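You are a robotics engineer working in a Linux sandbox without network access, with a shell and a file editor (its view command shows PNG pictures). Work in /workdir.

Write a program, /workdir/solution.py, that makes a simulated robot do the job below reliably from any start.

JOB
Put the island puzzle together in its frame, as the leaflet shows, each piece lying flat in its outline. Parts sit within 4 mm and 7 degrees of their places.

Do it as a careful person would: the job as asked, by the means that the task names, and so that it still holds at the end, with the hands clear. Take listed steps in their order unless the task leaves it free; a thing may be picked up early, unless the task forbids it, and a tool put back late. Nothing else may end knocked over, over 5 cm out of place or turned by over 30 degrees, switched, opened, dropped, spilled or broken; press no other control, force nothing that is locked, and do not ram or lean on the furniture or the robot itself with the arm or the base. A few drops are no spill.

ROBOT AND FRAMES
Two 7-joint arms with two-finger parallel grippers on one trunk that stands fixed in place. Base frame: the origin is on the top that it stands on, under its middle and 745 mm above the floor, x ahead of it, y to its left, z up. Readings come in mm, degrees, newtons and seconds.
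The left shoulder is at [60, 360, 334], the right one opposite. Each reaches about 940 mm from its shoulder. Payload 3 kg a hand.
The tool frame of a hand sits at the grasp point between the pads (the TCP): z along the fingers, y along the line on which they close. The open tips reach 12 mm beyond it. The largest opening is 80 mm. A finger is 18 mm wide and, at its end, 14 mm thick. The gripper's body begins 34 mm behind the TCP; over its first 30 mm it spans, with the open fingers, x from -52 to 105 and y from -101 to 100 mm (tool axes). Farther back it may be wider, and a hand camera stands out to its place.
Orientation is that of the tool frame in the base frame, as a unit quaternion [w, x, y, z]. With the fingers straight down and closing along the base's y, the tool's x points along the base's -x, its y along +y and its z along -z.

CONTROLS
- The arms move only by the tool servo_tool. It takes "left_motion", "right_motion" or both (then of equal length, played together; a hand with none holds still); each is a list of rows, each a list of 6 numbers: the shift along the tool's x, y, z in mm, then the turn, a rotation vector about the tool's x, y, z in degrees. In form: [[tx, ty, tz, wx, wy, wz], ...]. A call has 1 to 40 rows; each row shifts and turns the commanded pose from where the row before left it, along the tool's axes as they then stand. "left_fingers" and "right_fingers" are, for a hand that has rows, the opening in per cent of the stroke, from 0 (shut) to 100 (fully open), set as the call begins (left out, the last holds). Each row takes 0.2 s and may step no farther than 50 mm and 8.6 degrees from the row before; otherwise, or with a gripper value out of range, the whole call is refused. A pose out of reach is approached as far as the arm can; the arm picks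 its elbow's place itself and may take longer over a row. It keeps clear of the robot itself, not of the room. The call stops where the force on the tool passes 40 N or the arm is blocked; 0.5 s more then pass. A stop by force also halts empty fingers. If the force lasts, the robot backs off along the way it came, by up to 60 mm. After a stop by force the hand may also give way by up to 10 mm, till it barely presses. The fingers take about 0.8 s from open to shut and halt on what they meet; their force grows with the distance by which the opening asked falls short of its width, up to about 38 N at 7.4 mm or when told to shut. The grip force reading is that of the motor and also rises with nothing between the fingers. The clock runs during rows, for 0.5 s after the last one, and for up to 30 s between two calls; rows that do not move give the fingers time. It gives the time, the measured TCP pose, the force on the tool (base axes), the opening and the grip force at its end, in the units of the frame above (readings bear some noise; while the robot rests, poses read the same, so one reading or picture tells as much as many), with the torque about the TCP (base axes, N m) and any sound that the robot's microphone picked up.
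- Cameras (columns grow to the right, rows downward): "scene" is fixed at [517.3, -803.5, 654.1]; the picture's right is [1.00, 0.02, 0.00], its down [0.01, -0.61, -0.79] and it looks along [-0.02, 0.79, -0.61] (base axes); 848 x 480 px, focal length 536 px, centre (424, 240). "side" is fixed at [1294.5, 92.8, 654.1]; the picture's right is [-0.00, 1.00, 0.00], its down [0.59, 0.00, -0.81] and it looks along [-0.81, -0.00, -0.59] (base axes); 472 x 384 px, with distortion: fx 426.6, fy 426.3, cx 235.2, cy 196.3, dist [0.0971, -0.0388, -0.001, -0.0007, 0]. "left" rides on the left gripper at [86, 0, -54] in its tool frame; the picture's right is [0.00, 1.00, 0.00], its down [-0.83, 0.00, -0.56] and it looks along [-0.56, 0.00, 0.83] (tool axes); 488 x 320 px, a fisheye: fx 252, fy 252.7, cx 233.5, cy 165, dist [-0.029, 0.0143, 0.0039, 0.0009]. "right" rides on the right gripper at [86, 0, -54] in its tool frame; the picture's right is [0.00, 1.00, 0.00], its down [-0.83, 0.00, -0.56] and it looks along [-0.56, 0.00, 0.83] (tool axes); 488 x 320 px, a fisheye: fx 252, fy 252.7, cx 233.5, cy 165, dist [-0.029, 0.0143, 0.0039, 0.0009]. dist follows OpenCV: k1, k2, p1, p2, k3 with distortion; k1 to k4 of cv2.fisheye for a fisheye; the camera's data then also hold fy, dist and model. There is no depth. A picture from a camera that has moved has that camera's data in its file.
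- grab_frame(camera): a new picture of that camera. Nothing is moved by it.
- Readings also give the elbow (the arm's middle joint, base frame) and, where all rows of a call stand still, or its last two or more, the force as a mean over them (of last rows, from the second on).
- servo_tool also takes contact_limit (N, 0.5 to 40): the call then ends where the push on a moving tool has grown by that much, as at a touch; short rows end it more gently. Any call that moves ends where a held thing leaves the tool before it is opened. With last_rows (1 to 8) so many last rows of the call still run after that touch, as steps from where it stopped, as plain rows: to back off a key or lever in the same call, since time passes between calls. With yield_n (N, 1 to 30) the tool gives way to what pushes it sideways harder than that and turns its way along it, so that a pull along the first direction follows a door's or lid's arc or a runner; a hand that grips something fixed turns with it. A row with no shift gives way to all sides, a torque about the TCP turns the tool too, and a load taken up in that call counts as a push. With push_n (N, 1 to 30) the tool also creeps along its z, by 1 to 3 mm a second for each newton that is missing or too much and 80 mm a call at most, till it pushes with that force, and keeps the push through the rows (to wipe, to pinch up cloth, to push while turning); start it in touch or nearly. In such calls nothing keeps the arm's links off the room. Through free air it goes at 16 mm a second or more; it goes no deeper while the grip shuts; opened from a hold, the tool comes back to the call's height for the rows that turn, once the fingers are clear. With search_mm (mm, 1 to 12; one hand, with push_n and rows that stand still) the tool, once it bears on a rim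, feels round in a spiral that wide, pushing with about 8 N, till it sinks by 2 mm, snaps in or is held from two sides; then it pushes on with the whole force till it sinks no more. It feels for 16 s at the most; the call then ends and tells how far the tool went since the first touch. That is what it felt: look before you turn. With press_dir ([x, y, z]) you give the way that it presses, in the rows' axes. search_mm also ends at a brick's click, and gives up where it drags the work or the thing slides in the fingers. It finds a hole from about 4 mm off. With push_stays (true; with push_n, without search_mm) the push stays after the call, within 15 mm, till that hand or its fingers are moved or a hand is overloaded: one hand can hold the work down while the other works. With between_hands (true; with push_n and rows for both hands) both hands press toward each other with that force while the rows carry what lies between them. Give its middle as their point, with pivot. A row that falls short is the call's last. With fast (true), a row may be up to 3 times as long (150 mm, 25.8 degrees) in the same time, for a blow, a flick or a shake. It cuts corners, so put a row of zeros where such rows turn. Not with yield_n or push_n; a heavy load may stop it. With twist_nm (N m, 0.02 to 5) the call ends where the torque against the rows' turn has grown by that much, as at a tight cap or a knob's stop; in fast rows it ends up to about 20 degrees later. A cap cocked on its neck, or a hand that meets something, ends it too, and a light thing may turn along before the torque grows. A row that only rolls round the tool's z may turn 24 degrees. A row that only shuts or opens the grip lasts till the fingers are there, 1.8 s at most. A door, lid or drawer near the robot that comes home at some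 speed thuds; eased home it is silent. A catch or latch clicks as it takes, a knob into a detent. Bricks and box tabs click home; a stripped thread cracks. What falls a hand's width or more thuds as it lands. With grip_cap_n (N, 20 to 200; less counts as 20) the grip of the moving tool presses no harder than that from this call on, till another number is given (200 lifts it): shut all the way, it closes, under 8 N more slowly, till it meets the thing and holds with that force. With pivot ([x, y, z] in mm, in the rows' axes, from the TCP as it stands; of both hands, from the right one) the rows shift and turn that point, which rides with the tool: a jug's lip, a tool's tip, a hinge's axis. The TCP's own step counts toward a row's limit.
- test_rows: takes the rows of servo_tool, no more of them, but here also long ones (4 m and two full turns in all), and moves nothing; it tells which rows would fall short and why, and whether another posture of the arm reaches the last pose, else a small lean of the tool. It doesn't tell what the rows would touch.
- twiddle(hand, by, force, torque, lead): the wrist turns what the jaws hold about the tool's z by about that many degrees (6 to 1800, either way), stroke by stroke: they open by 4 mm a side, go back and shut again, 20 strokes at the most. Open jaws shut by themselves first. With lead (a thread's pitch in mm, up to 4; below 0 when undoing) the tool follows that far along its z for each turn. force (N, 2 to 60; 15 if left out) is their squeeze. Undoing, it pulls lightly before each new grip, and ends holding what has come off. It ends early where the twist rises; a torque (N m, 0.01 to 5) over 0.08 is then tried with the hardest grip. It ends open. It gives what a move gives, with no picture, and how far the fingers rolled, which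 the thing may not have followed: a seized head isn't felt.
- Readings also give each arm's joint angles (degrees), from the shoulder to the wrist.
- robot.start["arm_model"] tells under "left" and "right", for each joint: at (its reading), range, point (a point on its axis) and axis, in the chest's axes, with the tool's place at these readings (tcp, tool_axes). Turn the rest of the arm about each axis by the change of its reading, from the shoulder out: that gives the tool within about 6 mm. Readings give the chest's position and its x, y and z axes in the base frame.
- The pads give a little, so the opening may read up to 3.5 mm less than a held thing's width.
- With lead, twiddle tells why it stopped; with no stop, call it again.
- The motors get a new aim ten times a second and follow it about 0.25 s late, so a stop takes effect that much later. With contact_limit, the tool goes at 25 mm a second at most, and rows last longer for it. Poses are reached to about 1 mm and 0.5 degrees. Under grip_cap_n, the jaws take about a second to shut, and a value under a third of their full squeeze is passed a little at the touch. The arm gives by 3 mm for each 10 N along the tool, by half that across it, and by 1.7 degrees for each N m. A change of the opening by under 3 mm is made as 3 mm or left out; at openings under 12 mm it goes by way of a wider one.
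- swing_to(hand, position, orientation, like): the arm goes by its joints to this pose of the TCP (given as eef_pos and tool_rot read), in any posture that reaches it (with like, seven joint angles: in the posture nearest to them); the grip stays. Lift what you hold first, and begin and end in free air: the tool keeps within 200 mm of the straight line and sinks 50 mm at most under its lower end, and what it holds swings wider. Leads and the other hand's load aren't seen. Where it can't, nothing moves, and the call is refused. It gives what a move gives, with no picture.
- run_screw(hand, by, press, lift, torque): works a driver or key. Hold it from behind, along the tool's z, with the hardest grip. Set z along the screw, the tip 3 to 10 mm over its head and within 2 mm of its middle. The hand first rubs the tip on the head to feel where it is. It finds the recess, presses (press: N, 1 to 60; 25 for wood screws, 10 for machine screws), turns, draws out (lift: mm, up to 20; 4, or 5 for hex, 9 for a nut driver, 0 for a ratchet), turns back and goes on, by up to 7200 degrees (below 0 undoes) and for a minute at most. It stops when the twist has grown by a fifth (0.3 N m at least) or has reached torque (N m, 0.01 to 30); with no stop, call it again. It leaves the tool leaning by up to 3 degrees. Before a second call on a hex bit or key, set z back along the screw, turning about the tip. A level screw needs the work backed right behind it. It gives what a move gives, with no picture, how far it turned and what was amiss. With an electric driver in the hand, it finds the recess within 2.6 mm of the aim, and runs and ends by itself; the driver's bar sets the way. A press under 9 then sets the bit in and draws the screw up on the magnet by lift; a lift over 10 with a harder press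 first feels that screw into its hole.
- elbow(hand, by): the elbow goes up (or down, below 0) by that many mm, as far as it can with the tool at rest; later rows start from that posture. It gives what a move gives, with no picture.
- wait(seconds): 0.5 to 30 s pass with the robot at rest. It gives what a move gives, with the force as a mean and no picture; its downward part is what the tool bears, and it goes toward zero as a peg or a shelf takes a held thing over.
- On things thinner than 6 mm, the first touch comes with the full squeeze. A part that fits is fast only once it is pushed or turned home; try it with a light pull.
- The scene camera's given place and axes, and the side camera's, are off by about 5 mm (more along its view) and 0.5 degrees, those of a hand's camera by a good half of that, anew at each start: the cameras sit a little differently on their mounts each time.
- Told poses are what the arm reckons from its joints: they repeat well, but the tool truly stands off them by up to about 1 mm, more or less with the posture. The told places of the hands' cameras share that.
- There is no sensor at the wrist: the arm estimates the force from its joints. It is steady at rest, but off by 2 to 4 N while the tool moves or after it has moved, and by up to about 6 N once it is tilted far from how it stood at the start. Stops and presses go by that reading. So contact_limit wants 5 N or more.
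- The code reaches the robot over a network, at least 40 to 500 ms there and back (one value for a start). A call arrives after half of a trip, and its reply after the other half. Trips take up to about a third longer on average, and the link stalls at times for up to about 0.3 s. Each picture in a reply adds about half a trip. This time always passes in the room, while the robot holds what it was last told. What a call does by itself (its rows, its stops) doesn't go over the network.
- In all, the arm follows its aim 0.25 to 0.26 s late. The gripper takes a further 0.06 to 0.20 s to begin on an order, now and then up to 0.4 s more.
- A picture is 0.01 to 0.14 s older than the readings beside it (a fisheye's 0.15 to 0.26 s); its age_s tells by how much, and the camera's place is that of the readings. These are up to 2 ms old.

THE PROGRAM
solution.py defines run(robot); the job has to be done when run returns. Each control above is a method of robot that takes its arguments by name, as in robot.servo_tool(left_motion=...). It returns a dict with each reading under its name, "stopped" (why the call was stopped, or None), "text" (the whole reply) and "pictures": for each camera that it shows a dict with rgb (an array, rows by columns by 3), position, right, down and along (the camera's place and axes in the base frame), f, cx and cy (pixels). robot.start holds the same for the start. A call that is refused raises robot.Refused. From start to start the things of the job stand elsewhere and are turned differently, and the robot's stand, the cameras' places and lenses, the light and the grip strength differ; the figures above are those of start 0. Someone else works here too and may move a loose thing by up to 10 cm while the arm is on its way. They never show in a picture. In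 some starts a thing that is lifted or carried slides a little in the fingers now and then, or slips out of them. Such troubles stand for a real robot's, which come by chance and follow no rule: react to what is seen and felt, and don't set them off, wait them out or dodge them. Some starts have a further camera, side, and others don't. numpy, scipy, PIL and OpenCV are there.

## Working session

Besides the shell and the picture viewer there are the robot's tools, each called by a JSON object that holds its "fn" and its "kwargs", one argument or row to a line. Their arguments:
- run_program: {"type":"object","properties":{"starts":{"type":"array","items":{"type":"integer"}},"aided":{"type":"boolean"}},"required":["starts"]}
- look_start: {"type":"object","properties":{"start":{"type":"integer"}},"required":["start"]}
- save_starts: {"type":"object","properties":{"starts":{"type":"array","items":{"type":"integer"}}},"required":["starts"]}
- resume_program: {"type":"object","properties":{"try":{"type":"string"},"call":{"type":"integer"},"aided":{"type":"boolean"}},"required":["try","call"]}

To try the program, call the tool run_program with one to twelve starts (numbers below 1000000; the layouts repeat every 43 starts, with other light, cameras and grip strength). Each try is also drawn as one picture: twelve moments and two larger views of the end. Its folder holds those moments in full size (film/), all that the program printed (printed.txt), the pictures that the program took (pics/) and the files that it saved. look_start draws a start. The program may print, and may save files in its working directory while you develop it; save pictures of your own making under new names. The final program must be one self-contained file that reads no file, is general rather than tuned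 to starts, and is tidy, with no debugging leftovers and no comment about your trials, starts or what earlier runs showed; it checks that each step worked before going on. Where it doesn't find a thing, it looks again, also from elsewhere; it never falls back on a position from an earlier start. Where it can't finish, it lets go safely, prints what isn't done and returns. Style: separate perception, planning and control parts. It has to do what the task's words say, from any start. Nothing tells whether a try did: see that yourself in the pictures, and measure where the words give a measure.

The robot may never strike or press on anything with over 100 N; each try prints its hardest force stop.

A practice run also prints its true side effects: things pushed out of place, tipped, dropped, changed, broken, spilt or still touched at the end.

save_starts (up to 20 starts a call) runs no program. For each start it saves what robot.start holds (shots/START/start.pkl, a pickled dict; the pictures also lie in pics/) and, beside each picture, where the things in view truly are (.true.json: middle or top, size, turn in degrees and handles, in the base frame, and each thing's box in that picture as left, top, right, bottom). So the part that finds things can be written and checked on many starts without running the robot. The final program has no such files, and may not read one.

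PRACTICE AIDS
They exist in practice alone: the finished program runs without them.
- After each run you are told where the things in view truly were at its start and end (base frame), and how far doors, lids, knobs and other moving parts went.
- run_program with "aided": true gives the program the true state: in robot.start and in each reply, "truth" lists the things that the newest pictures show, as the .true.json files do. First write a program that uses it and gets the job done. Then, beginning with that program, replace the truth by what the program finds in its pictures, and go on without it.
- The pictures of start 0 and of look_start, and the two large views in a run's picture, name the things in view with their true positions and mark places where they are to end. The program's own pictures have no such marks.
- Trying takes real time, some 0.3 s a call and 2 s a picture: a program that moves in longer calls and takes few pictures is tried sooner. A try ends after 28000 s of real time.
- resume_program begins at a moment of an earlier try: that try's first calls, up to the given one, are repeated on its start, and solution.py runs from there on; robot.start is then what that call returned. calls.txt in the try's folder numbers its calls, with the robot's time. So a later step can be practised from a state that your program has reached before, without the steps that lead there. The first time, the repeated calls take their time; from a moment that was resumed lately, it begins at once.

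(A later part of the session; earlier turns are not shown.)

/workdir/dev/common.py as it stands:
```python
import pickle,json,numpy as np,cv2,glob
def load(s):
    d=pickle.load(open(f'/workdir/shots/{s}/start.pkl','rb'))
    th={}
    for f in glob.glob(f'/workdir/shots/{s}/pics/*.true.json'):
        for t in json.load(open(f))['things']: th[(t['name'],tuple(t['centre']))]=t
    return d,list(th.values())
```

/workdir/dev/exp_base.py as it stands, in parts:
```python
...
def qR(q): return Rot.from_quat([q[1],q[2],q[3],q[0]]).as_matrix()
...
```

```bash
cd /workdir/runs/003_start3; ls . pics; cut -c1-330 printed.txt; head -5 calls.txt | cut -c1-200
```

```text
.:
calls.txt
film
film.png
log.pkl
pics
printed.txt
solution.py

pics:
000_left.json
000_left.png
000_right.json
000_right.png
000_scene.json
000_scene.png
000_side.json
000_side.png
002_right.json
002_right.png
003_right.json
003_right.png
005_right.json
005_right.png
008_right.json
008_right.png
010_right.json
010_right.png
012_right.json
012_right.png
015_right.json
015_right.png
017_right.json
017_right.png
019_right.json
019_right.png
022_right.json
022_right.png
024_right.json
024_right.png
026_right.json
026_right.png
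027_scene.json
027_scene.png
028_side.json
028_side.png
030_right.json
030_right.png
<class 'list'> [{'name': 'puzzle piece', 'centre': [459.0, 185.0, 23.0], 'size': [61.0, 61.0, 28.0], 'yaw': 70.0, 'tilt': 0, 'foot_top_z': [9.0, 37.0]}, {'name': 'puzzle piece', 'centre': [651.0, -447.0, 23.0], 'size': [69.0, 52.0, 28.0], 'yaw': -49.0, 'tilt': 0, 'foot_top_z': [9.0, 37.0]}]
right move 6 [560. -20. 150.] err [-0.2 -0.2  0.7] [ 0.18  0.19 -0.19] None [] 1.8 [24.2, 40.5, 6.2, 85.1, 12.2, 85.0, 25.5] [-1.3, -0.2, 2.3] 80.0 1.36
time_s: 1.8
left_eef_pos: [534.4, 407.0, 274.9]
left_tool_rot: [0.0, 0.0, 1.0, 0.0]
left_ft_force: [-0.3, 0.2, 0.8]
left_wrist_torque: [0.02, -0.04, 0.02]
left_opening: 80.0
left_gripper_force: 0.0
left_joint angles: [-8.2, -8.0, 2.6, 136.8, 0.4, 51.1, -6.0]
left_elbow: [98.0, 362.0, 657.8]
right_eef_pos: [559.8, -20.2, 150.7]
right_tool_rot: [-0.294, -0.002, 0.956, -0.001]
right_ft_force: [-1.3, -0.2, 2.3]
right_wrist_torque: [-0.2, -0.06, 0.05]
right_opening: 80.0
right_gripper_force: 0.0
right_joint angles: [24.2, 40.5, 6.2, 85.1, 12.2, 85.0, 25.5]
right_elbow: [300.0, -241.8, 521.0]
right joints allow a turn about the tool's z of: [100.0, -270.0]
chest position: [-0.0, 0.0, 333.9]
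chest axes: [[1.0, 0.0, 0.0], [0.0, 1.0, 0.0], [0.0, 0.0, 1.0]]
shot 0 frame_top None None None 1.12
taken dict_keys(['stopped', 'text', 'taken', 'truth', 'pictures'])
shot 1 frame_top2 None None None 0.94
right move 3 [570. -20.  90.] err [ 0.2  0.  -0.7] [-0.18 -0.17  0.19] None [] 3.4 [24.3, 47.4, 5.9, 82.5, 11.9, 80.4, 24.5] [-0.5, 0.4, 1.8] 80.0 0.96
shot 2 frame_top_low None None None 0.84
right move 5 [540. -20.  90.] err [0.3 0.2 0.9] [-0.11  0.11  0.11] None [] 5.3 [35.4, 28.0, -0.1, 118.7, 0.5, 33.3, 35.0] [0.0, 0.6, -1.6] 80.0 1.26
shot 3 frame_v None None None 1.11
right move 2 [540. -20.  50.] err [ 0.3  0.8 -0.3] [ 0.23 -0.23  0.  ] None [] 6.5 [35.8, 33.4, -0.4, 117.6, 0.0, 29.0, 35.5] [-1.4, -1.0, 2.5] 80.0 0.76
shot 4 frame_v50 None None None 0.75
right move 11 [540. -20.  50.] err [-0.4 -0.6 -0.9] [-0.07  0.09 -0.46] None [] 9.5 [21.0, 34.3, 13.6, 117.5, -15.3, 29.9, -24.8] [-0.9, -0.6, 0.1] 80.0 2.01
shot 5 frame_v50 None None None 0.86
right move 18 [540. -20.  50.] err [-0.3 -1.2  0.2] [-0.26  0.25  0.57] None [] 14.0 [45.0, 33.5, -9.2, 118.0, 11.0, 29.0, 78.1] [-1.6, 1.2, 0.4] 80.0 3.56
shot 6 frame_v50 None None None 1.3
{'name': 'puzzle piece', 'centre': [561.0, -221.0, 23.0], 'size': [69.0, 61.0, 28.0], 'yaw': 46.0, 'tilt': 0, 'foot_top_z': [9.0, 37.0]}
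right move 8 [ 561. -221.  100.] err [1.6 0.2 2. ] [ 0.23  0.   -0.46] None [] 16.4 [19.7, 18.5, -3.9, 133.2, 2.2, 28.4, 13.5] [0.7, 1.6, 0.4] 80.0 1.99
shot 7 p100 None None None 0.87
right move 2 [ 561. -221.   60.] err [-0.3  0.2 -0.7] [-0.11 -0.11  0.34] None [] 17.6 [19.0, 24.4, -3.1, 132.7, 3.4, 22.8, 13.4] [0.5, -1.4, 0.7] 80.0 0.87
shot 8 p60 None None None 0.84
right move 3 [ 561. -221.   33.] err [-0.7 -0.1  0.1] [ 0.    0.   -0.34] None [] 19.1 [18.6, 28.4, -2.6, 131.7, 3.6, 19.9, 12.6] [0.0, 0.7, 1.0] 39.9 1.02
shot 9 p33 None None None 1.11
right move 1 [ 561. -221.   33.] err [0.7 0.3 0.1] [ 0.   -0.11  0.23] None [] 20.6 [18.7, 28.5, -2.7, 131.4, 3.7, 20.0, 13.1] [-0.7, 1.0, 0.8] 12.6 1.55
shot 10 grip None None None 1.0
time_s: 20.6
left_eef_pos: [534.6, 406.9, 274.7]
left_tool_rot: [0.0, 0.0, 1.0, 0.0]
left_ft_force: [-0.3, -0.1, -0.1]
left_wrist_torque: [0.14, 0.03, 0.06]
left_opening: 80.0
left_gripper_force: 0.0
left_joint angles: [-8.2, -8.0, 2.6, 136.8, 0.4, 51.1, -6.0]
left_elbow: [98.0, 362.0, 657.8]
right_eef_pos: [561.7, -220.7, 33.1]
right_tool_rot: [0.001, 0.002, 1.0, 0.0]
right_ft_force: [-0.7, 1.0, 0.8]
right_wrist_torque: [0.0, -0.12, 0.0]
right_opening: 12.6
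right_gripper_force: 34.0
right_joint angles: [18.7, 28.5, -2.7, 131.4, 3.7, 20.0, 13.1]
right_elbow: [273.0, -292.1, 571.8]
right joints allow a turn about the tool's z of: [140.0, -270.0]
chest position: [-0.0, 0.0, 333.9]
chest axes: [[1.0, 0.0, 0.0], [0.0, 1.0, 0.0], [0.0, 0.0, 1.0]]
right move 2 [ 561. -221.   80.] err [-0.6 -0.1 -0.1] [ 0.11  0.34 -0.23] None [] 21.9 [19.1, 21.5, -3.3, 132.9, 2.8, 26.1, 13.3] [-1.6, 0.0, 0.9] 12.6 1.36
shot 11 lift None None None 0.85
shot 12 lift None None None 0.96
shot 13 lift None None None 0.99
right move 7 [540. -20.  50.] err [ 1.1 -0.1 -0.3] [ 0.11 -0.23 -0.11] None [] 24.5 [37.6, 33.4, -2.2, 117.7, 2.1, 28.8, 33.7] [-0.1, 0.2, 1.3] 12.6 2.86
shot 14 over None None None 0.99
{'stopped': None, 'text': 'right hand would fall short: row 1 (row 1: the arm is stretched; short by 352.0 mm and 0.0 degrees; no clear posture reaches the last pose from here)', 'right hand would fall short': 'row 1 (row 1: the arm is stretched; short by 352.0 mm and 0.0 degrees; no clear posture reaches the last pose from here
{'stopped': None, 'text': 'right hand would fall short: row 1 (row 1: joint 7 at its end (1 is at the shoulder); short by 0.0 mm and 43.0 degrees; another posture of the arm reaches the last pose)', 'right hand would fall short': 'row 1 (row 1: joint 7 at its end (1 is at the shoulder); short by 0.0 mm and 43.0 degrees; another 
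1 1.8 s servo_tool
2 1.9 s grab_frame
3 2.1 s grab_frame
4 3.4 s servo_tool
5 3.6 s grab_frame
```

```bash
cd /workdir; cat > dev/mont.py <<'E'
import sys,cv2,numpy as np
def mont(ims,cols,sc=1,out='/workdir/v/a.png'):
    ims=[cv2.resize(i,None,fx=sc,fy=sc,interpolation=cv2.INTER_CUBIC if sc>1 else cv2.INTER_AREA) for i in ims]
    h=max(i.shape[0] for i in ims);w=max(i.shape[1] for i in ims)
    rows=(len(ims)+cols-1)//cols
    M=np.zeros((rows*h,cols*w,3),np.uint8)
    for k,i in enumerate(ims): M[k//cols*h:k//cols*h+i.shape[0],k%cols*w:k%cols*w+i.shape[1]]=i
    cv2.imwrite(out,M)
if __name__=='__main__':
    mont([cv2.imread(f) for f in sys.argv[3:]],int(sys.argv[1]),float(sys.argv[2]))
E
cd runs/003_start3/pics; python3 /workdir/dev/mont.py 2 1.7 002_right.png 008_right.png 015_right.png 017_right.png 024_right.png 030_right.png
```

```text
(no output)
```

View /workdir/v/a.png

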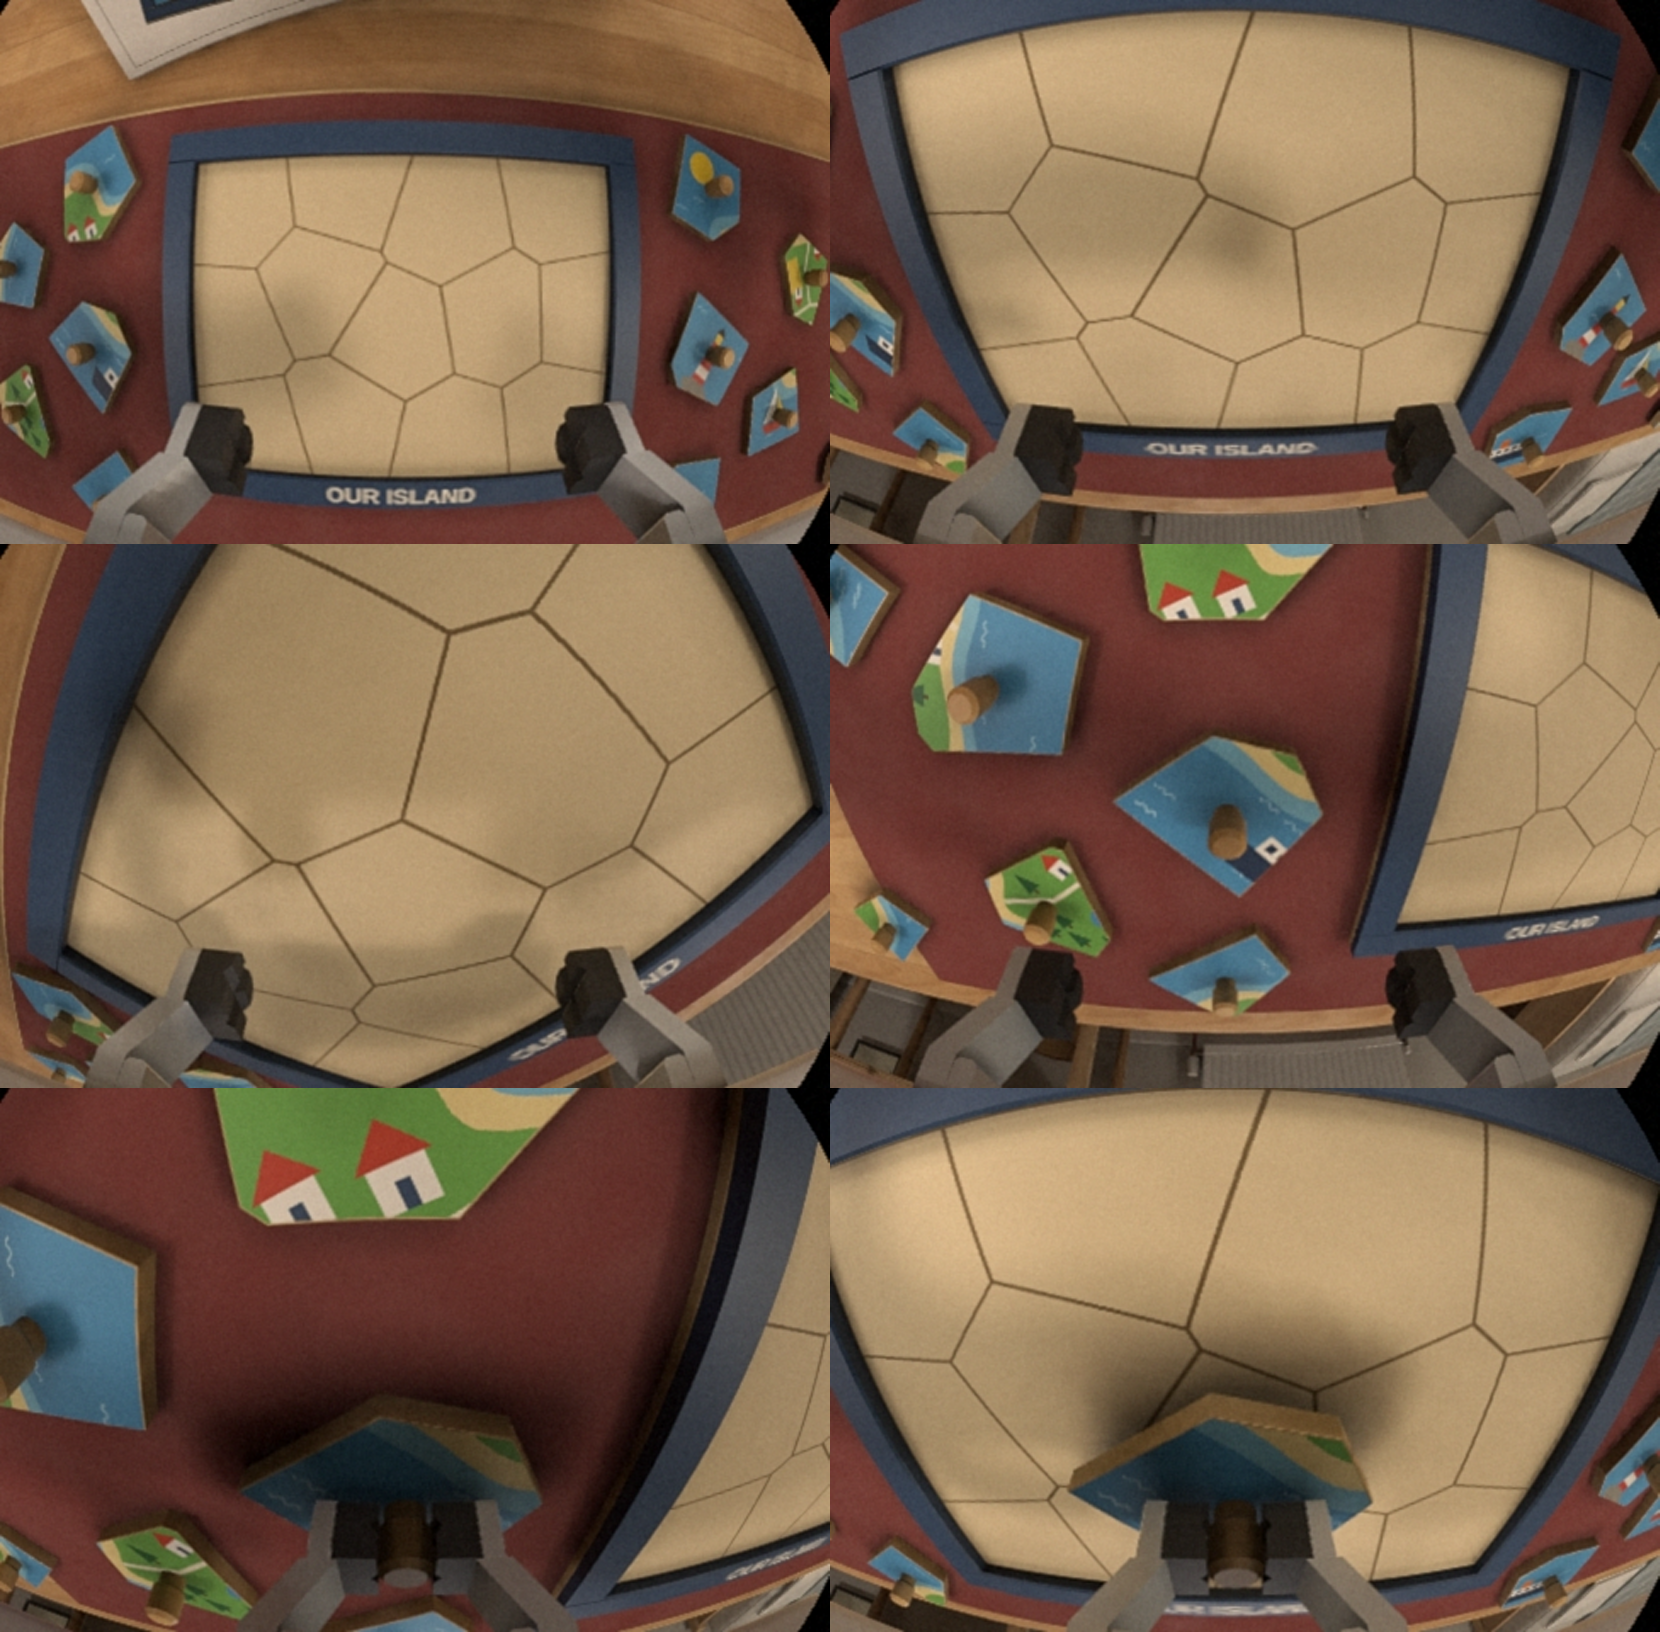

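```bash
cd /workdir/dev; cat > cam0.py <<'E'
import numpy as np,cv2,pickle
from mont import mont
def proj(c,P):
    R=np.array([c['right'],c['down'],c['along']]);X=(P-c['position'])@R.T
    r=np.hypot(X[...,0],X[...,1])+1e-9;th=np.arctan2(r,X[...,2]);k=c['dist'];t2=th*th
    d=th*(1+t2*(k[0]+t2*(k[1]+t2*(k[2]+t2*k[3]))))/r
    return np.stack([c['f']*X[...,0]*d+c['cx'],c['fy']*X[...,1]*d+c['cy']],-1)
def ortho(c,ctr,half,z,res=.25):
    ys=np.arange(-half[1],half[1],res);xs=np.arange(-half[0],half[0],res)
    X,Y=np.meshgrid(xs,ys,indexing='ij')
    uv=proj(c,np.stack([X+ctr[0],Y+ctr[1],X*0+z],-1)).astype(np.float32)
    return cv2.remap(c['rgb'],uv[...,0],uv[...,1],cv2.INTER_CUBIC)
E
cat > t1.py <<'E'
from cam0 import *
L=pickle.load(open('../runs/003_start3/log.pkl','rb'))
C=[r['pictures'][c] for t,c,r in L]
for (t,c,r),k in zip(L,C): print(t,k['position'],k['along'],k['age_s'],k['f'],k['cx'])
a=C[7]['rgb'][20:220,30:310,::-1]; b=C[14]['rgb'][150:320,110:390,::-1]
mont([a,b],1,4.5)
E
python3 t1.py
```

```text
frame_top [517.4 -19.9 243.9] [ 7.e-04 -7.e-04 -1.e+00] 0.163 252.0 233.5
frame_top2 [517.4 -20.  244.1] [ 2.e-03 -4.e-04 -1.e+00] 0.174 252.0 233.5
frame_top_low [527.4 -19.1 183. ] [ 7.6e-03  2.0e-04 -1.0e+00] 0.167 252.0 233.5
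frame_v [452.6 -19.5 145. ] [ 0.5594  0.0009 -0.8288] 0.182 252.0 233.5
frame_v50 [452.2 -18.6 103.2] [ 0.5647 -0.003  -0.8253] 0.185 252.0 233.5
frame_v50 [ 509.6 -103.3  103.1] [ 0.187   0.5299 -0.8272] 0.172 252.0 233.5
frame_v50 [484.   46.6 104.7] [ 0.3596 -0.4274 -0.8294] 0.166 252.0 233.5
p100 [ 474.4 -220.5  155.8] [ 5.630e-01  1.000e-04 -8.264e-01] 0.174 252.0 233.5
p60 [ 472.4 -219.8  112.9] [ 0.5646 -0.0017 -0.8254] 0.187 252.0 233.5
p33 [ 472.6 -220.6   86.9] [ 0.5634  0.0031 -0.8262] 0.157 252.0 233.5
grip [ 473.8 -219.7   86.9] [ 0.5634 -0.0021 -0.8262] 0.171 252.0 233.5
lift [ 473.2 -220.9  134.2] [ 0.5565  0.0016 -0.8308] 0.173 252.0 233.5
lift [844.9 476.7 971.2] [-0.2412 -0.3688 -0.8977] 0.022 516.9 424.0
lift [1345.3 -443.8 1161. ] [-0.5292  0.3313 -0.7811] 0.03 511.3 235.2
over [452.9 -19.8 103.4] [ 0.5653  0.0019 -0.8249] 0.159 252.0 233.5
```

View /workdir/v/a.png

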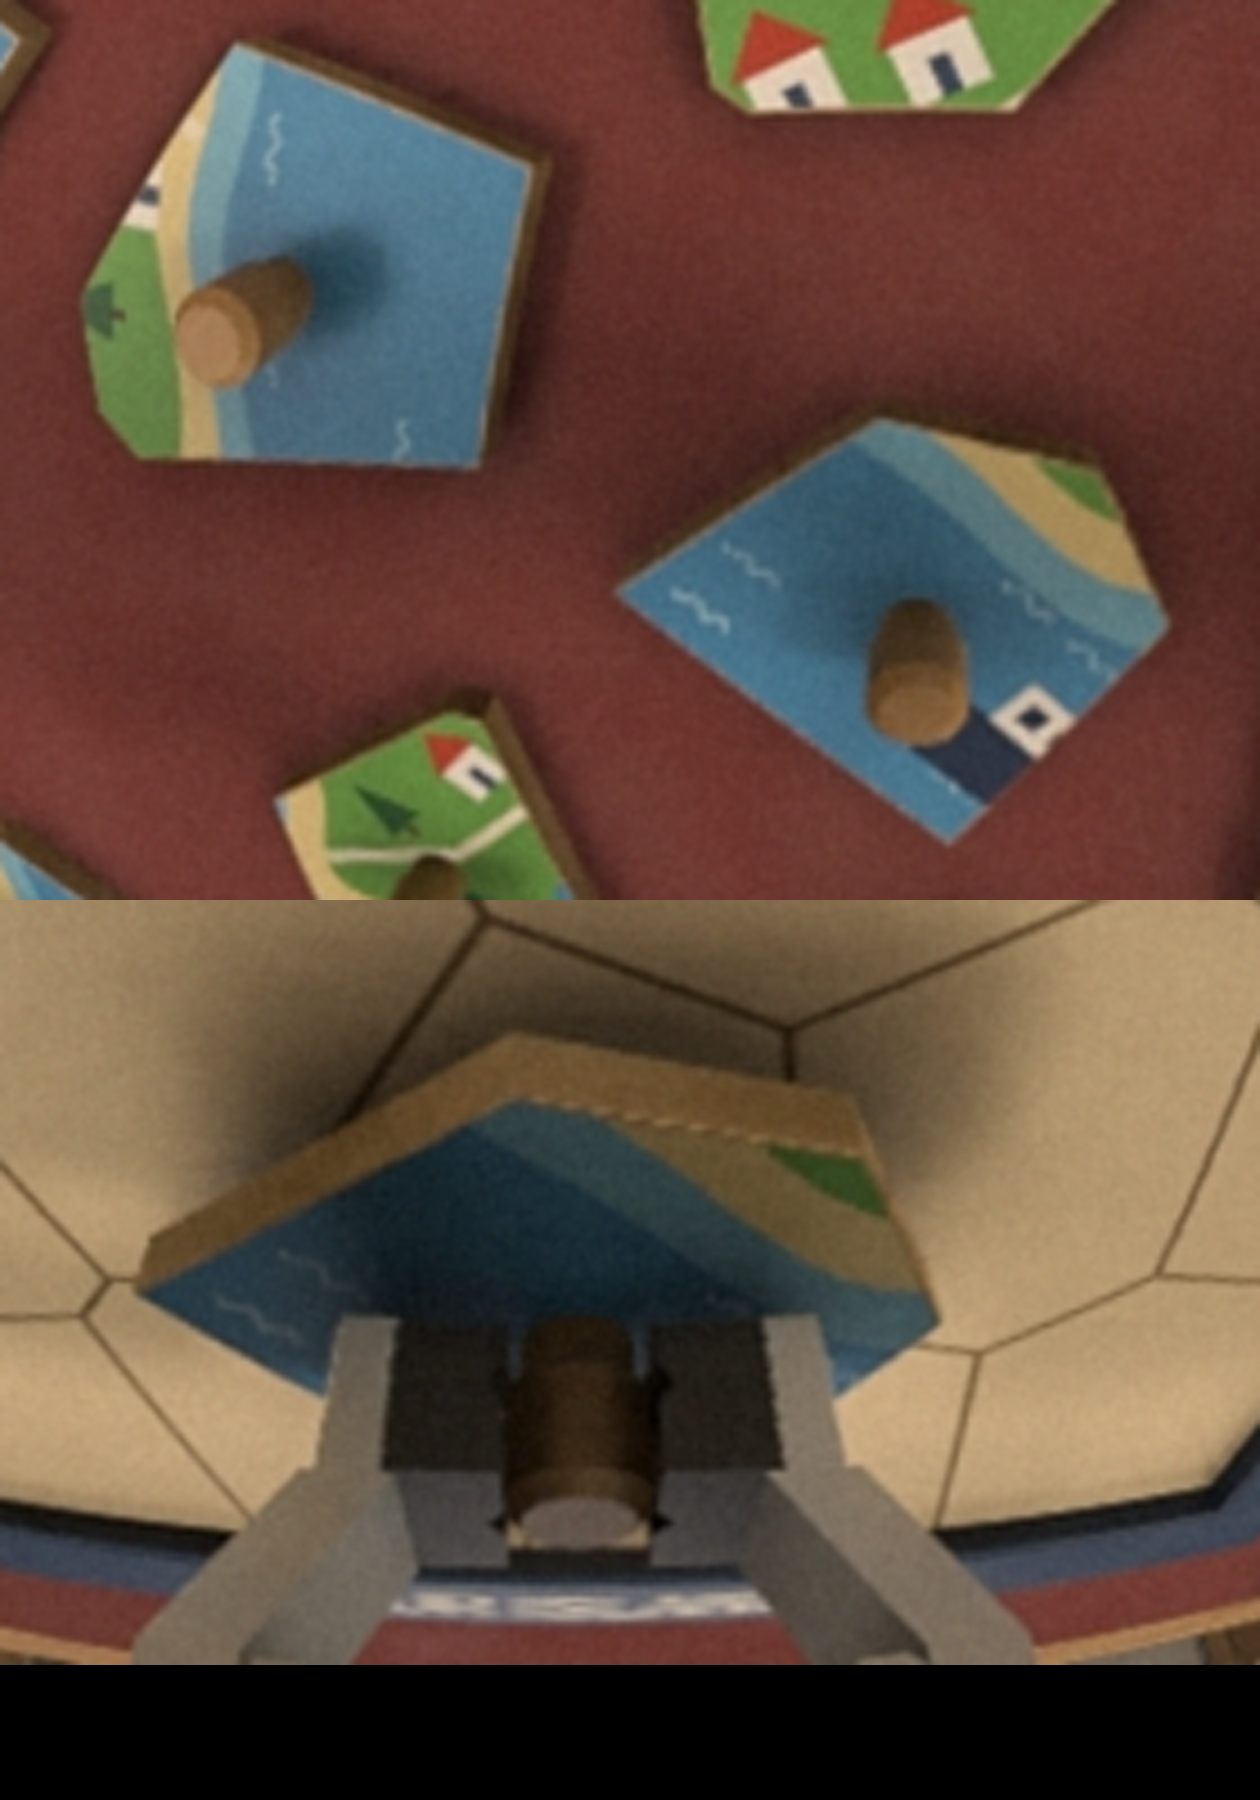

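```bash
cd /workdir/dev; cat > t2.py <<'E'
from cam0 import *
from scipy import ndimage as ndi
from scipy.optimize import least_squares
from scipy.spatial.transform import Rotation as Rot
L=pickle.load(open('../runs/003_start3/log.pkl','rb'))
C=[r['pictures'][c] for t,c,r in L]
res=.25
o=ortho(C[3],(540,-20),(115,145),13,res)
g=np.log(cv2.GaussianBlur(o.astype(np.float32).mean(2),(0,0),1.5)+5)
bh=cv2.morphologyEx(g,cv2.MORPH_BLACKHAT,cv2.getStructuringElement(cv2.MORPH_ELLIPSE,(17,17)))
of=cv2.GaussianBlur(o.astype(np.float32),(0,0),2)
floor=(of[...,0]>of[...,2]*1.2)&(of[...,1]>of[...,0]*.72)&(of[...,0]>60)
lab,n=ndi.label(floor);floor=ndi.binary_fill_holes(lab==lab[460,580])
m=floor&(cv2.dilate((bh>0.08).astype(np.uint8),np.ones((7,7)))==0)
m=cv2.erode(m.astype(np.uint8),np.ones((13,13)))
lab,n=ndi.label(m);sz=np.bincount(lab.ravel());lab[sz[lab]<5000]=0
ids=np.unique(lab)[1:];print(len(ids))
idx=ndi.distance_transform_edt(lab==0,return_indices=True)[1];full=lab[idx[0],idx[1]]*floor
segs=[]
for a in ids:
  for b in ids:
    if a<b:
        e=(cv2.dilate((full==a).astype(np.uint8),np.ones((3,3)))>0)&(cv2.dilate((full==b).astype(np.uint8),np.ones((3,3)))>0)
        p=np.argwhere(e)*res+[540-115,-20-145]
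        if len(p)>12:
            c=p.mean(0);u=np.linalg.svd(p-c)[2][0];t=(p-c)@u
            segs.append((a,b,c+u*t.min(),c+u*t.max()))
print(len(segs),sorted(round(float(np.linalg.norm(s[2]-s[3])),1) for s in segs))
pts=np.array([p for s in segs for p in s[2:]])
from scipy.cluster.hierarchy import fclusterdata
cl=fclusterdata(pts,2.2,'distance')-1
V=np.array([pts[cl==k].mean(0) for k in range(cl.max()+1)]);E=cl.reshape(-1,2);print(len(V))
pickle.dump((V,E,[s[:2] for s in segs]),open('graph0.pkl','wb'))
vis=o[...,::-1].copy()
for a,b in E: cv2.line(vis,tuple(((V[a]-[425,-165])/res)[::-1].astype(int).tolist()),tuple(((V[b]-[425,-165])/res)[::-1].astype(int).tolist()),(0,255,0),1)
for a in ids: cv2.putText(vis,str(a),tuple(np.argwhere(full==a).mean(0)[::-1].astype(int).tolist()),0,1,(0,0,0),2)
cv2.imwrite('../v/a.png',vis)
views=[C[i] for i in (1,2,3,4,5,6)]
def corr(c,x):
    R=np.array([c['right'],c['down'],c['along']]).T;R=Rot.from_matrix(R).as_matrix()
    d=dict(c);d['position']=c['position']+R@x[:3];R=R@Rot.from_rotvec(x[3:6],degrees=True).as_matrix()
    d['right'],d['down'],d['along']=R.T
    if len(x)>6: d['f']=c['f']*(1+x[6]/100);d['fy']=c['fy']*(1+x[6]/100);d['cx']=c['cx']+x[7];d['cy']=c['cy']+x[8];d['dist']=c['dist']+[x[9]/100,0,0,0]
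    return d
for mode in (0,1,2):
  x=np.r_[np.zeros(10),13,V.ravel(),np.zeros(6*len(views))];nv=len(V)*2
  def cams(x): return [corr(corr(c,x[:10]),x[11+nv+6*i:17+nv+6*i]) for i,c in enumerate(views)]
  for it,w in enumerate((10,5,3,3)):
    obs=[];Vc=x[11:11+nv].reshape(-1,2)
    for c in cams(x):
        g=np.log(cv2.GaussianBlur(c['rgb'].astype(np.float32).mean(2),(0,0),.8)+5);O=[]
        for k,(a,b) in enumerate(E):
            l=np.linalg.norm(Vc[a]-Vc[b]);t=np.arange(3,l-3,1.5)/l
            if not len(t):continue
            P=np.c_[Vc[a]+t[:,None]*(Vc[b]-Vc[a]),t*0+x[10]];uv=proj(c,P);d=proj(c,P+np.r_[(Vc[b]-Vc[a])/l*.1,0])-uv;d/=np.linalg.norm(d,axis=1)[:,None];nn=d[:,::-1]*[1,-1]
            s=np.arange(-w-3,w+3.01,.5);q=(uv[:,None]+nn[:,None]*s[None,:,None])
            pr=ndi.map_coordinates(g,[q[...,1],q[...,0]],order=3,cval=np.nan)
            r=(pr[:,:-12]+pr[:,12:])/2-pr[:,6:-6];r2=np.minimum(pr[:,:-12],pr[:,12:])-pr[:,6:-6]
            for i in range(len(t)):
                if np.isnan(r[i]).any():continue
                j=r[i].argmax()
                if 0<j<r.shape[1]-1 and r2[i,j]>.08 and pr[i].min()>3.8:
                    off=s[6+j]+.25*(r[i,j-1]-r[i,j+1])/(r[i,j-1]-2*r[i,j]+r[i,j+1])
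                    O.append((a,b,t[i],*(uv[i]+nn[i]*off),*nn[i]))
        obs.append(np.array(O))
    def f(x):
        Vc=x[11:11+nv].reshape(-1,2);out=[]
        for c,O in zip(cams(x),obs):
            a=Vc[O[:,0].astype(int)];b=Vc[O[:,1].astype(int)];P=np.c_[a+O[:,2:3]*(b-a),O[:,2]*0+x[10]]
            out.append(((proj(c,P)-O[:,3:5])*O[:,5:7]).sum(1))
        return np.r_[np.concatenate(out),(Vc-V).ravel()*.01,x[6:10]*(0.1 if mode==2 else 1e3),(x[11+nv:].reshape(-1,6)*[1,1,1,6,6,6]).ravel()*(1e3 if mode==0 else .5)]
    r=least_squares(f,x,loss='soft_l1',f_scale=.5);x=r.x
  n=sum(len(o) for o in obs)
  print(mode,n,'mad px',np.median(abs(r.fun[:n]))*1.48,x[:11].round(2));print(x[11+nv:].reshape(-1,6).round(2))
  if mode==1: pickle.dump((x[:10],x[10],x[11:11+nv].reshape(-1,2),E,[s[:2] for s in segs]),open('graph1.pkl','wb'))
E
time python3 t2.py
```

```text
13
26 [8.3, 11.9, 19.1, 21.6, 27.8, 29.7, 31.5, 33.0, 33.3, 41.1, 41.2, 44.4, 46.8, 47.1, 49.4, 49.5, 49.5, 50.7, 52.6, 55.7, 55.8, 56.1, 56.9, 57.6, 59.2, 63.1]
24
0 3401 mad px 0.2317597275171157 [-2.64 -0.67  6.31 -0.36 -0.03 -0.05  0.    0.   -0.    0.   13.65]
[[-0. -0.  0.  0. -0. -0.]
 [-0.  0.  0. -0. -0.  0.]
 [-0.  0. -0. -0.  0. -0.]
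 [ 0.  0. -0. -0.  0. -0.]
 [-0. -0. -0.  0. -0.  0.]
 [-0. -0.  0.  0. -0. -0.]]
1 3502 mad px 0.06101417753519754 [-3.03 -0.59  4.73 -0.36  0.15 -0.31  0.   -0.   -0.    0.   14.13]
[[-0.1  -0.37  0.12  0.03 -0.04 -0.1 ]
 [-0.19  0.35 -0.07  0.1   0.06 -0.01]
 [-0.14  0.1  -0.16 -0.12  0.09  0.04]
 [ 0.19  0.03  0.05  0.    0.04 -0.03]
 [ 0.09  0.04  0.03 -0.04 -0.07  0.09]
 [ 0.15 -0.17  0.03  0.01 -0.08  0.01]]
2 3446 mad px 0.05921250262453298 [-2.98 -0.45  4.58 -0.36  0.02 -0.28  0.22 -0.49 -0.02 -0.04 14.4 ]
[[-0.07 -0.33  0.13  0.08 -0.04 -0.09]
 [-0.19  0.33 -0.11  0.15  0.06 -0.  ]
 [-0.15  0.09 -0.17 -0.11  0.09  0.03]
 [ 0.18  0.05  0.02 -0.01  0.04 -0.03]
 [ 0.09  0.03  0.06 -0.07 -0.05  0.09]
 [ 0.14 -0.17  0.06 -0.02 -0.09 -0.  ]]
real	0m41.548s
user	1m8.715s
sys	0m0.283s
```

View /workdir/v/a.png

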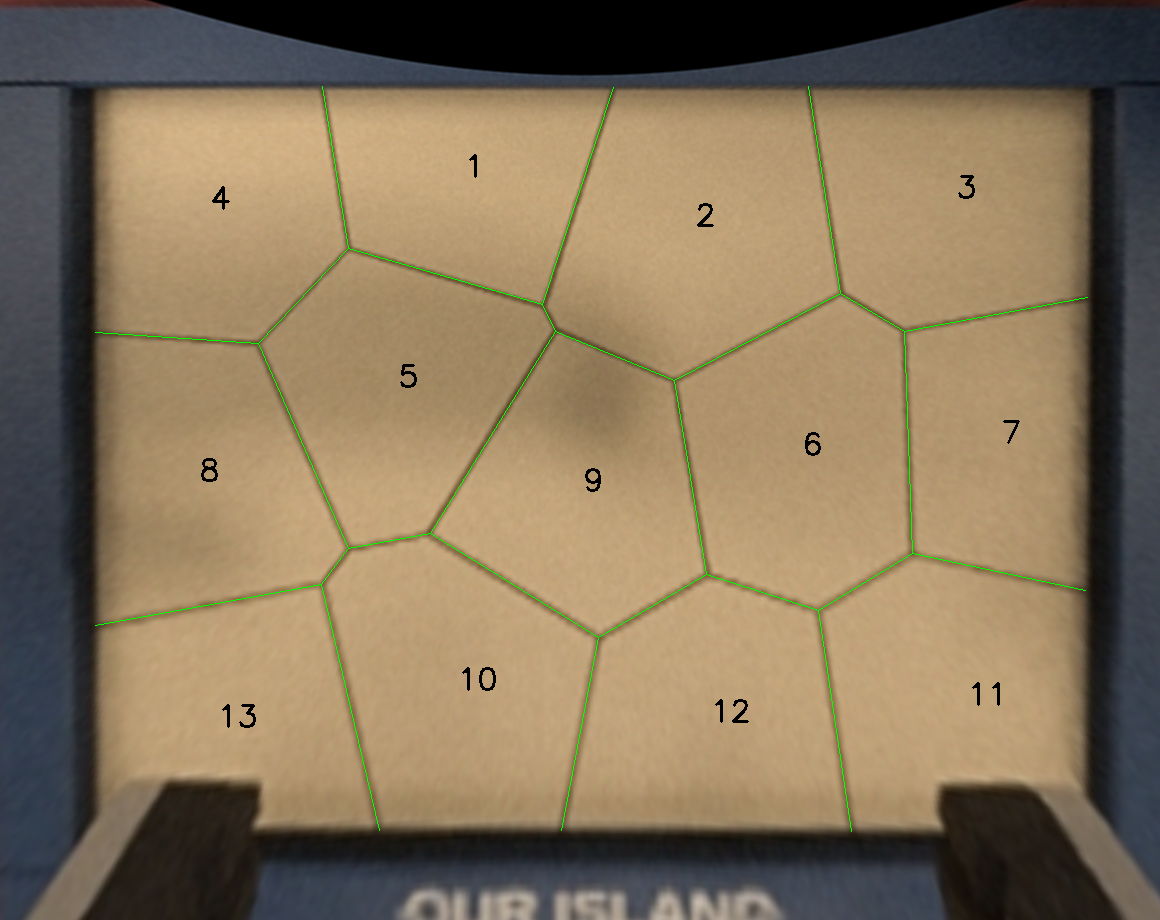

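```bash
cd /workdir/dev; export OMP_NUM_THREADS=1 OPENBLAS_NUM_THREADS=1; cat > t3.py <<'E'
from cam0 import *
from scipy.spatial.transform import Rotation as Rot
x,z,V,E,ab=pickle.load(open('graph1.pkl','rb'))
L=pickle.load(open('../runs/003_start3/log.pkl','rb'))
C=[r['pictures'][c] for t,c,r in L]
def corr(c,x):
    R=np.array([c['right'],c['down'],c['along']]).T;R=Rot.from_matrix(R).as_matrix()
    d=dict(c);d['position']=c['position']+R@x[:3];R=R@Rot.from_rotvec(x[3:6],degrees=True).as_matrix()
    d['right'],d['down'],d['along']=R.T
    return d
def inset(P,d):
    n=np.roll(P,-1,0)-P;n=n[:,::-1]*[1,-1];n/=np.linalg.norm(n,axis=1)[:,None];c=(n*P).sum(1)-d
    return np.array([np.linalg.solve(n[[i-1,i]],c[[i-1,i]]) for i in range(len(P))])
for c in (5,9,6):
    vs=np.unique([e for e,p in zip(E,ab) if c in p]);P=V[vs];m=P.mean(0);P=P[np.argsort(np.arctan2(*(P-m).T[::-1]))]
    for d in (0,.5,.75,1,1.25,1.5): print(c,d,np.ptp(inset(P,d),axis=0)[::-1].round(1))
np.set_printoptions(linewidth=200)
for i in (1,2):
  c=corr(C[i],x)
  for zz in (z,21):
    o=ortho(c,(540,-20),(115,145),zz,.5).astype(float)
    p=o[150:250].mean(0); q=o[:,200:240].mean(1)
    f=lambda p,h:[(round(j*.5-h+.25,1),int(g)) for j,g in enumerate(np.linalg.norm(np.diff(p,axis=0),axis=1)) if g>7 and (j<60 or j>len(p)-60)]
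    print(i,zz,f(p,145));print(f(q,115))
c=corr(C[7],x)
mont([ortho(c,(540,-240),(70,110),17,.2)[...,::-1],ortho(corr(C[8],x),(540,-240),(70,110),17,.2)[...,::-1]],1,.8)
E
python3 t3.py
```

```text
5 0 [71.9 72.9]
5 0.5 [70.7 71.8]
5 0.75 [70.1 71.2]
5 1 [69.5 70.7]
5 1.25 [69.  70.1]
5 1.5 [68.4 69.5]
9 0 [67.8 75. ]
9 0.5 [66.6 73.8]
9 0.75 [66.  73.2]
9 1 [65.4 72.6]
9 1.25 [64.7 72. ]
9 1.5 [64.1 71.4]
6 0 [57.8 77.1]
6 0.5 [56.8 76. ]
6 0.75 [56.2 75.5]
6 1 [55.7 74.9]
6 1.25 [55.2 74.3]
6 1.5 [54.6 73.8]
1 14.129225657120397 [(-142.8, 8), (-142.2, 10), (-141.8, 12), (-141.2, 9), (-140.8, 7), (-124.8, 8), (-123.8, 10), (-123.2, 13), (-122.8, 15), (-122.2, 16), (-121.8, 10), (-120.8, 9), (-120.2, 22), (-119.8, 28), (-119.2, 31), (-118.8, 29), (-118.2, 17), (-117.8, 14), (115.8, 7), (116.2, 10), (116.8, 10), (117.2, 12), (117.8, 13), (118.2, 11), (118.8, 13), (119.2, 12), (119.8, 23), (120.2, 28), (120.8, 29), (121.2, 23), (121.8, 12), (122.8, 7), (123.2, 14), (123.8, 16), (124.2, 15), (124.8, 14), (125.2, 9), (125.8, 10), (126.2, 9), (142.8, 7), (143.2, 9), (143.8, 9), (144.2, 7)]
[(-110.8, 7), (-110.2, 7), (-109.8, 8), (-109.2, 7), (-91.2, 14), (-90.8, 12), (-90.2, 8), (-89.8, 21), (-89.2, 34), (-88.8, 36), (-88.2, 32), (-87.8, 19), (-87.2, 8), (89.2, 9), (89.8, 18), (90.2, 27), (90.8, 33), (91.2, 34), (91.8, 27), (92.2, 14), (93.2, 11), (93.8, 15), (94.2, 12), (94.8, 7), (98.2, 10), (98.8, 19), (99.2, 29), (99.8, 31), (100.2, 22), (100.8, 7), (101.8, 8), (106.2, 9), (106.8, 12), (107.2, 11), (108.2, 11), (108.8, 28), (109.2, 35), (109.8, 32), (110.2, 21), (110.8, 9), (112.8, 7), (113.2, 7)]
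1 21 [(-138.8, 7), (-138.2, 9), (-137.8, 11), (-137.2, 11), (-136.8, 8), (-121.2, 7), (-120.8, 7), (-120.2, 8), (-119.8, 13), (-119.2, 14), (-118.8, 17), (-118.2, 12), (-117.2, 7), (-116.8, 21), (-116.2, 29), (-115.8, 32), (-115.2, 31), (115.8, 16), (116.2, 28), (116.8, 29), (117.2, 28), (117.8, 16), (118.2, 7), (119.2, 13), (119.8, 16), (120.2, 15), (120.8, 15), (121.2, 10), (121.8, 10), (122.2, 9), (122.8, 7), (138.2, 7), (138.8, 10), (139.2, 9), (139.8, 8)]
[(-107.8, 7), (-107.2, 8), (-106.8, 7), (-89.2, 13), (-88.8, 14), (-88.2, 8), (-87.8, 21), (-87.2, 35), (-86.8, 38), (-86.2, 32), (-85.8, 20), (85.8, 7), (86.2, 18), (86.8, 27), (87.2, 35), (87.8, 35), (88.2, 28), (88.8, 14), (89.8, 12), (90.2, 15), (90.8, 11), (94.8, 13), (95.2, 23), (95.8, 31), (96.2, 27), (96.8, 13), (97.8, 7), (98.2, 7), (102.2, 8), (102.8, 11), (103.2, 10), (104.2, 10), (104.8, 27), (105.2, 33), (105.8, 29), (106.2, 18), (106.8, 7), (108.2, 7), (108.8, 7), (109.2, 7)]
2 14.129225657120397 [(-144.8, 8), (-144.2, 13), (-143.8, 14), (-143.2, 11), (-126.2, 7), (-124.8, 8), (-124.2, 16), (-123.8, 18), (-123.2, 12), (-120.8, 9), (-120.2, 23), (-119.8, 34), (-119.2, 41), (-118.8, 32), (-118.2, 19), (-115.8, 7), (-115.2, 9), (115.8, 7), (116.2, 10), (116.8, 12), (117.2, 12), (117.8, 12), (118.2, 13), (118.8, 19), (119.2, 25), (119.8, 33), (120.2, 29), (120.8, 21), (121.2, 8), (123.8, 11), (124.2, 16), (124.8, 15), (125.2, 9), (125.8, 9), (126.2, 11), (126.8, 12), (127.2, 8), (143.8, 8), (144.2, 11)]
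[(-112.8, 8), (-112.2, 9), (-111.8, 10), (-111.2, 9), (-110.8, 7), (-92.8, 9), (-92.2, 10), (-91.8, 9), (-91.2, 8), (-90.2, 24), (-89.8, 45), (-89.2, 53), (-88.8, 33), (-88.2, 9), (-85.2, 8), (89.2, 11), (89.8, 33), (90.2, 49), (90.8, 42), (91.2, 21), (91.8, 7), (93.2, 9), (93.8, 13), (94.2, 12), (98.8, 8), (99.2, 26), (99.8, 37), (100.2, 36), (100.8, 18), (101.8, 7), (102.2, 7), (102.8, 7), (106.8, 10), (107.2, 16), (107.8, 57), (108.2, 74), (108.8, 56), (109.2, 23)]
2 21 [(-138.8, 9), (-138.2, 14), (-137.8, 14), (-137.2, 11), (-121.2, 7), (-120.8, 7), (-119.2, 15), (-118.8, 18), (-118.2, 13), (-115.8, 10), (-115.2, 26), (115.8, 17), (118.2, 8), (118.8, 15), (119.2, 17), (119.8, 11), (120.2, 8), (120.8, 11), (121.2, 12), (121.8, 9), (137.8, 9), (138.2, 11), (138.8, 11), (139.2, 7)]
[(-108.8, 7), (-108.2, 9), (-107.8, 10), (-107.2, 9), (-106.8, 8), (-89.8, 7), (-89.2, 10), (-88.8, 10), (-88.2, 9), (-87.2, 15), (-86.8, 38), (-86.2, 57), (-85.8, 43), (-85.2, 14), (85.8, 47), (86.2, 49), (86.8, 28), (87.2, 9), (88.2, 7), (88.8, 9), (89.2, 13), (89.8, 12), (90.2, 7), (94.2, 14), (94.8, 31), (95.2, 37), (95.8, 27), (96.2, 7), (97.2, 8), (101.8, 11), (102.2, 13), (102.8, 56), (103.2, 73), (103.8, 53), (104.2, 20)]
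```

```bash
cd /workdir/dev; cat > s4.py <<'E'
from common import *
from exp_base import qR
from mont import mont
for s in range(0,33,3):
    d,th=load(s);o=[]
    for h in('left','right'):
        c=d['pictures'][h];R=qR(d[h+'_tool_rot']);o+=[((c['position']-d[h+'_eef_pos'])@R).round(1),(c['along']@R).round(3),c['f'],c['dist'][0]]
    print(s,*o,d['pictures']['scene'].get('dist'),d['pictures']['scene']['f'])
E
python3 s4.py; ls ../runs/003_start3/film; cd ../runs/003_start3; python3 /workdir/dev/mont.py 2 1 $(ls film/* | sed -n '2p;5p;7p;10p')
```

```text
0 [ 86.1  -0.3 -53.4] [-0.562 -0.001  0.827] 252.0 -0.029 [ 87.7   0.6 -53.9] [-0.561 -0.     0.828] 252.0 -0.029 None 536.5
3 [ 86.5  -0.4 -53.2] [-0.562  0.     0.827] 252.0 -0.029 [ 87.8   0.2 -54. ] [-0.563  0.001  0.827] 252.0 -0.029 None 516.9
6 [ 86.   -0.7 -53.4] [-0.562 -0.     0.827] 252.0 -0.029 [ 87.8   0.5 -53.6] [-0.562  0.     0.827] 252.0 -0.029 None 659.4
9 [ 86.4  -0.4 -53.1] [-0.564 -0.001  0.826] 252.0 -0.029 [ 87.9   0.5 -53.9] [-0.564 -0.     0.826] 252.0 -0.029 None 551.9
12 [ 86.4  -0.5 -53.5] [-0.563  0.002  0.827] 252.0 -0.029 [ 87.8   0.8 -54. ] [-0.562  0.     0.828] 252.0 -0.029 None 659.4
15 [ 86.2  -0.4 -53.2] [-0.563 -0.     0.827] 252.0 -0.029 [ 88.1   0.6 -53.9] [-0.563 -0.     0.826] 252.0 -0.029 None 629.0
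18 [ 86.2  -0.4 -53.6] [-0.561 -0.     0.828] 252.0 -0.029 [ 87.2   0.5 -52.7] [-0.561 -0.     0.828] 252.0 -0.029 None 469.9
21 [ 86.4  -0.4 -53.3] [-0.561  0.001  0.828] 252.0 -0.029 [ 88.    0.3 -53.9] [-0.562  0.002  0.827] 252.0 -0.029 None 486.8
24 [ 86.4  -0.6 -53.2] [-0.564 -0.     0.826] 252.0 -0.029 [ 87.7   0.5 -53.8] [-0.563 -0.002  0.826] 252.0 -0.029 None 561.6
27 [ 86.4  -0.5 -53.2] [-0.562  0.001  0.827] 252.0 -0.029 [ 87.7   0.7 -54.1] [-0.562 -0.001  0.827] 252.0 -0.029 None 651.3
30 [ 85.9  -0.3 -53.5] [-0.561 -0.     0.828] 252.0 -0.029 [ 87.8   0.5 -53.9] [-0.562 -0.001  0.827] 252.0 -0.029 None 659.4
00_0s.png
01_0s.png
02_5s.png
03_5s.png
04_14s.png
05_14s.png
06_19s.png
07_19s.png
08_22s.png
09_22s.png
10_25s.png
11_25s.png
```

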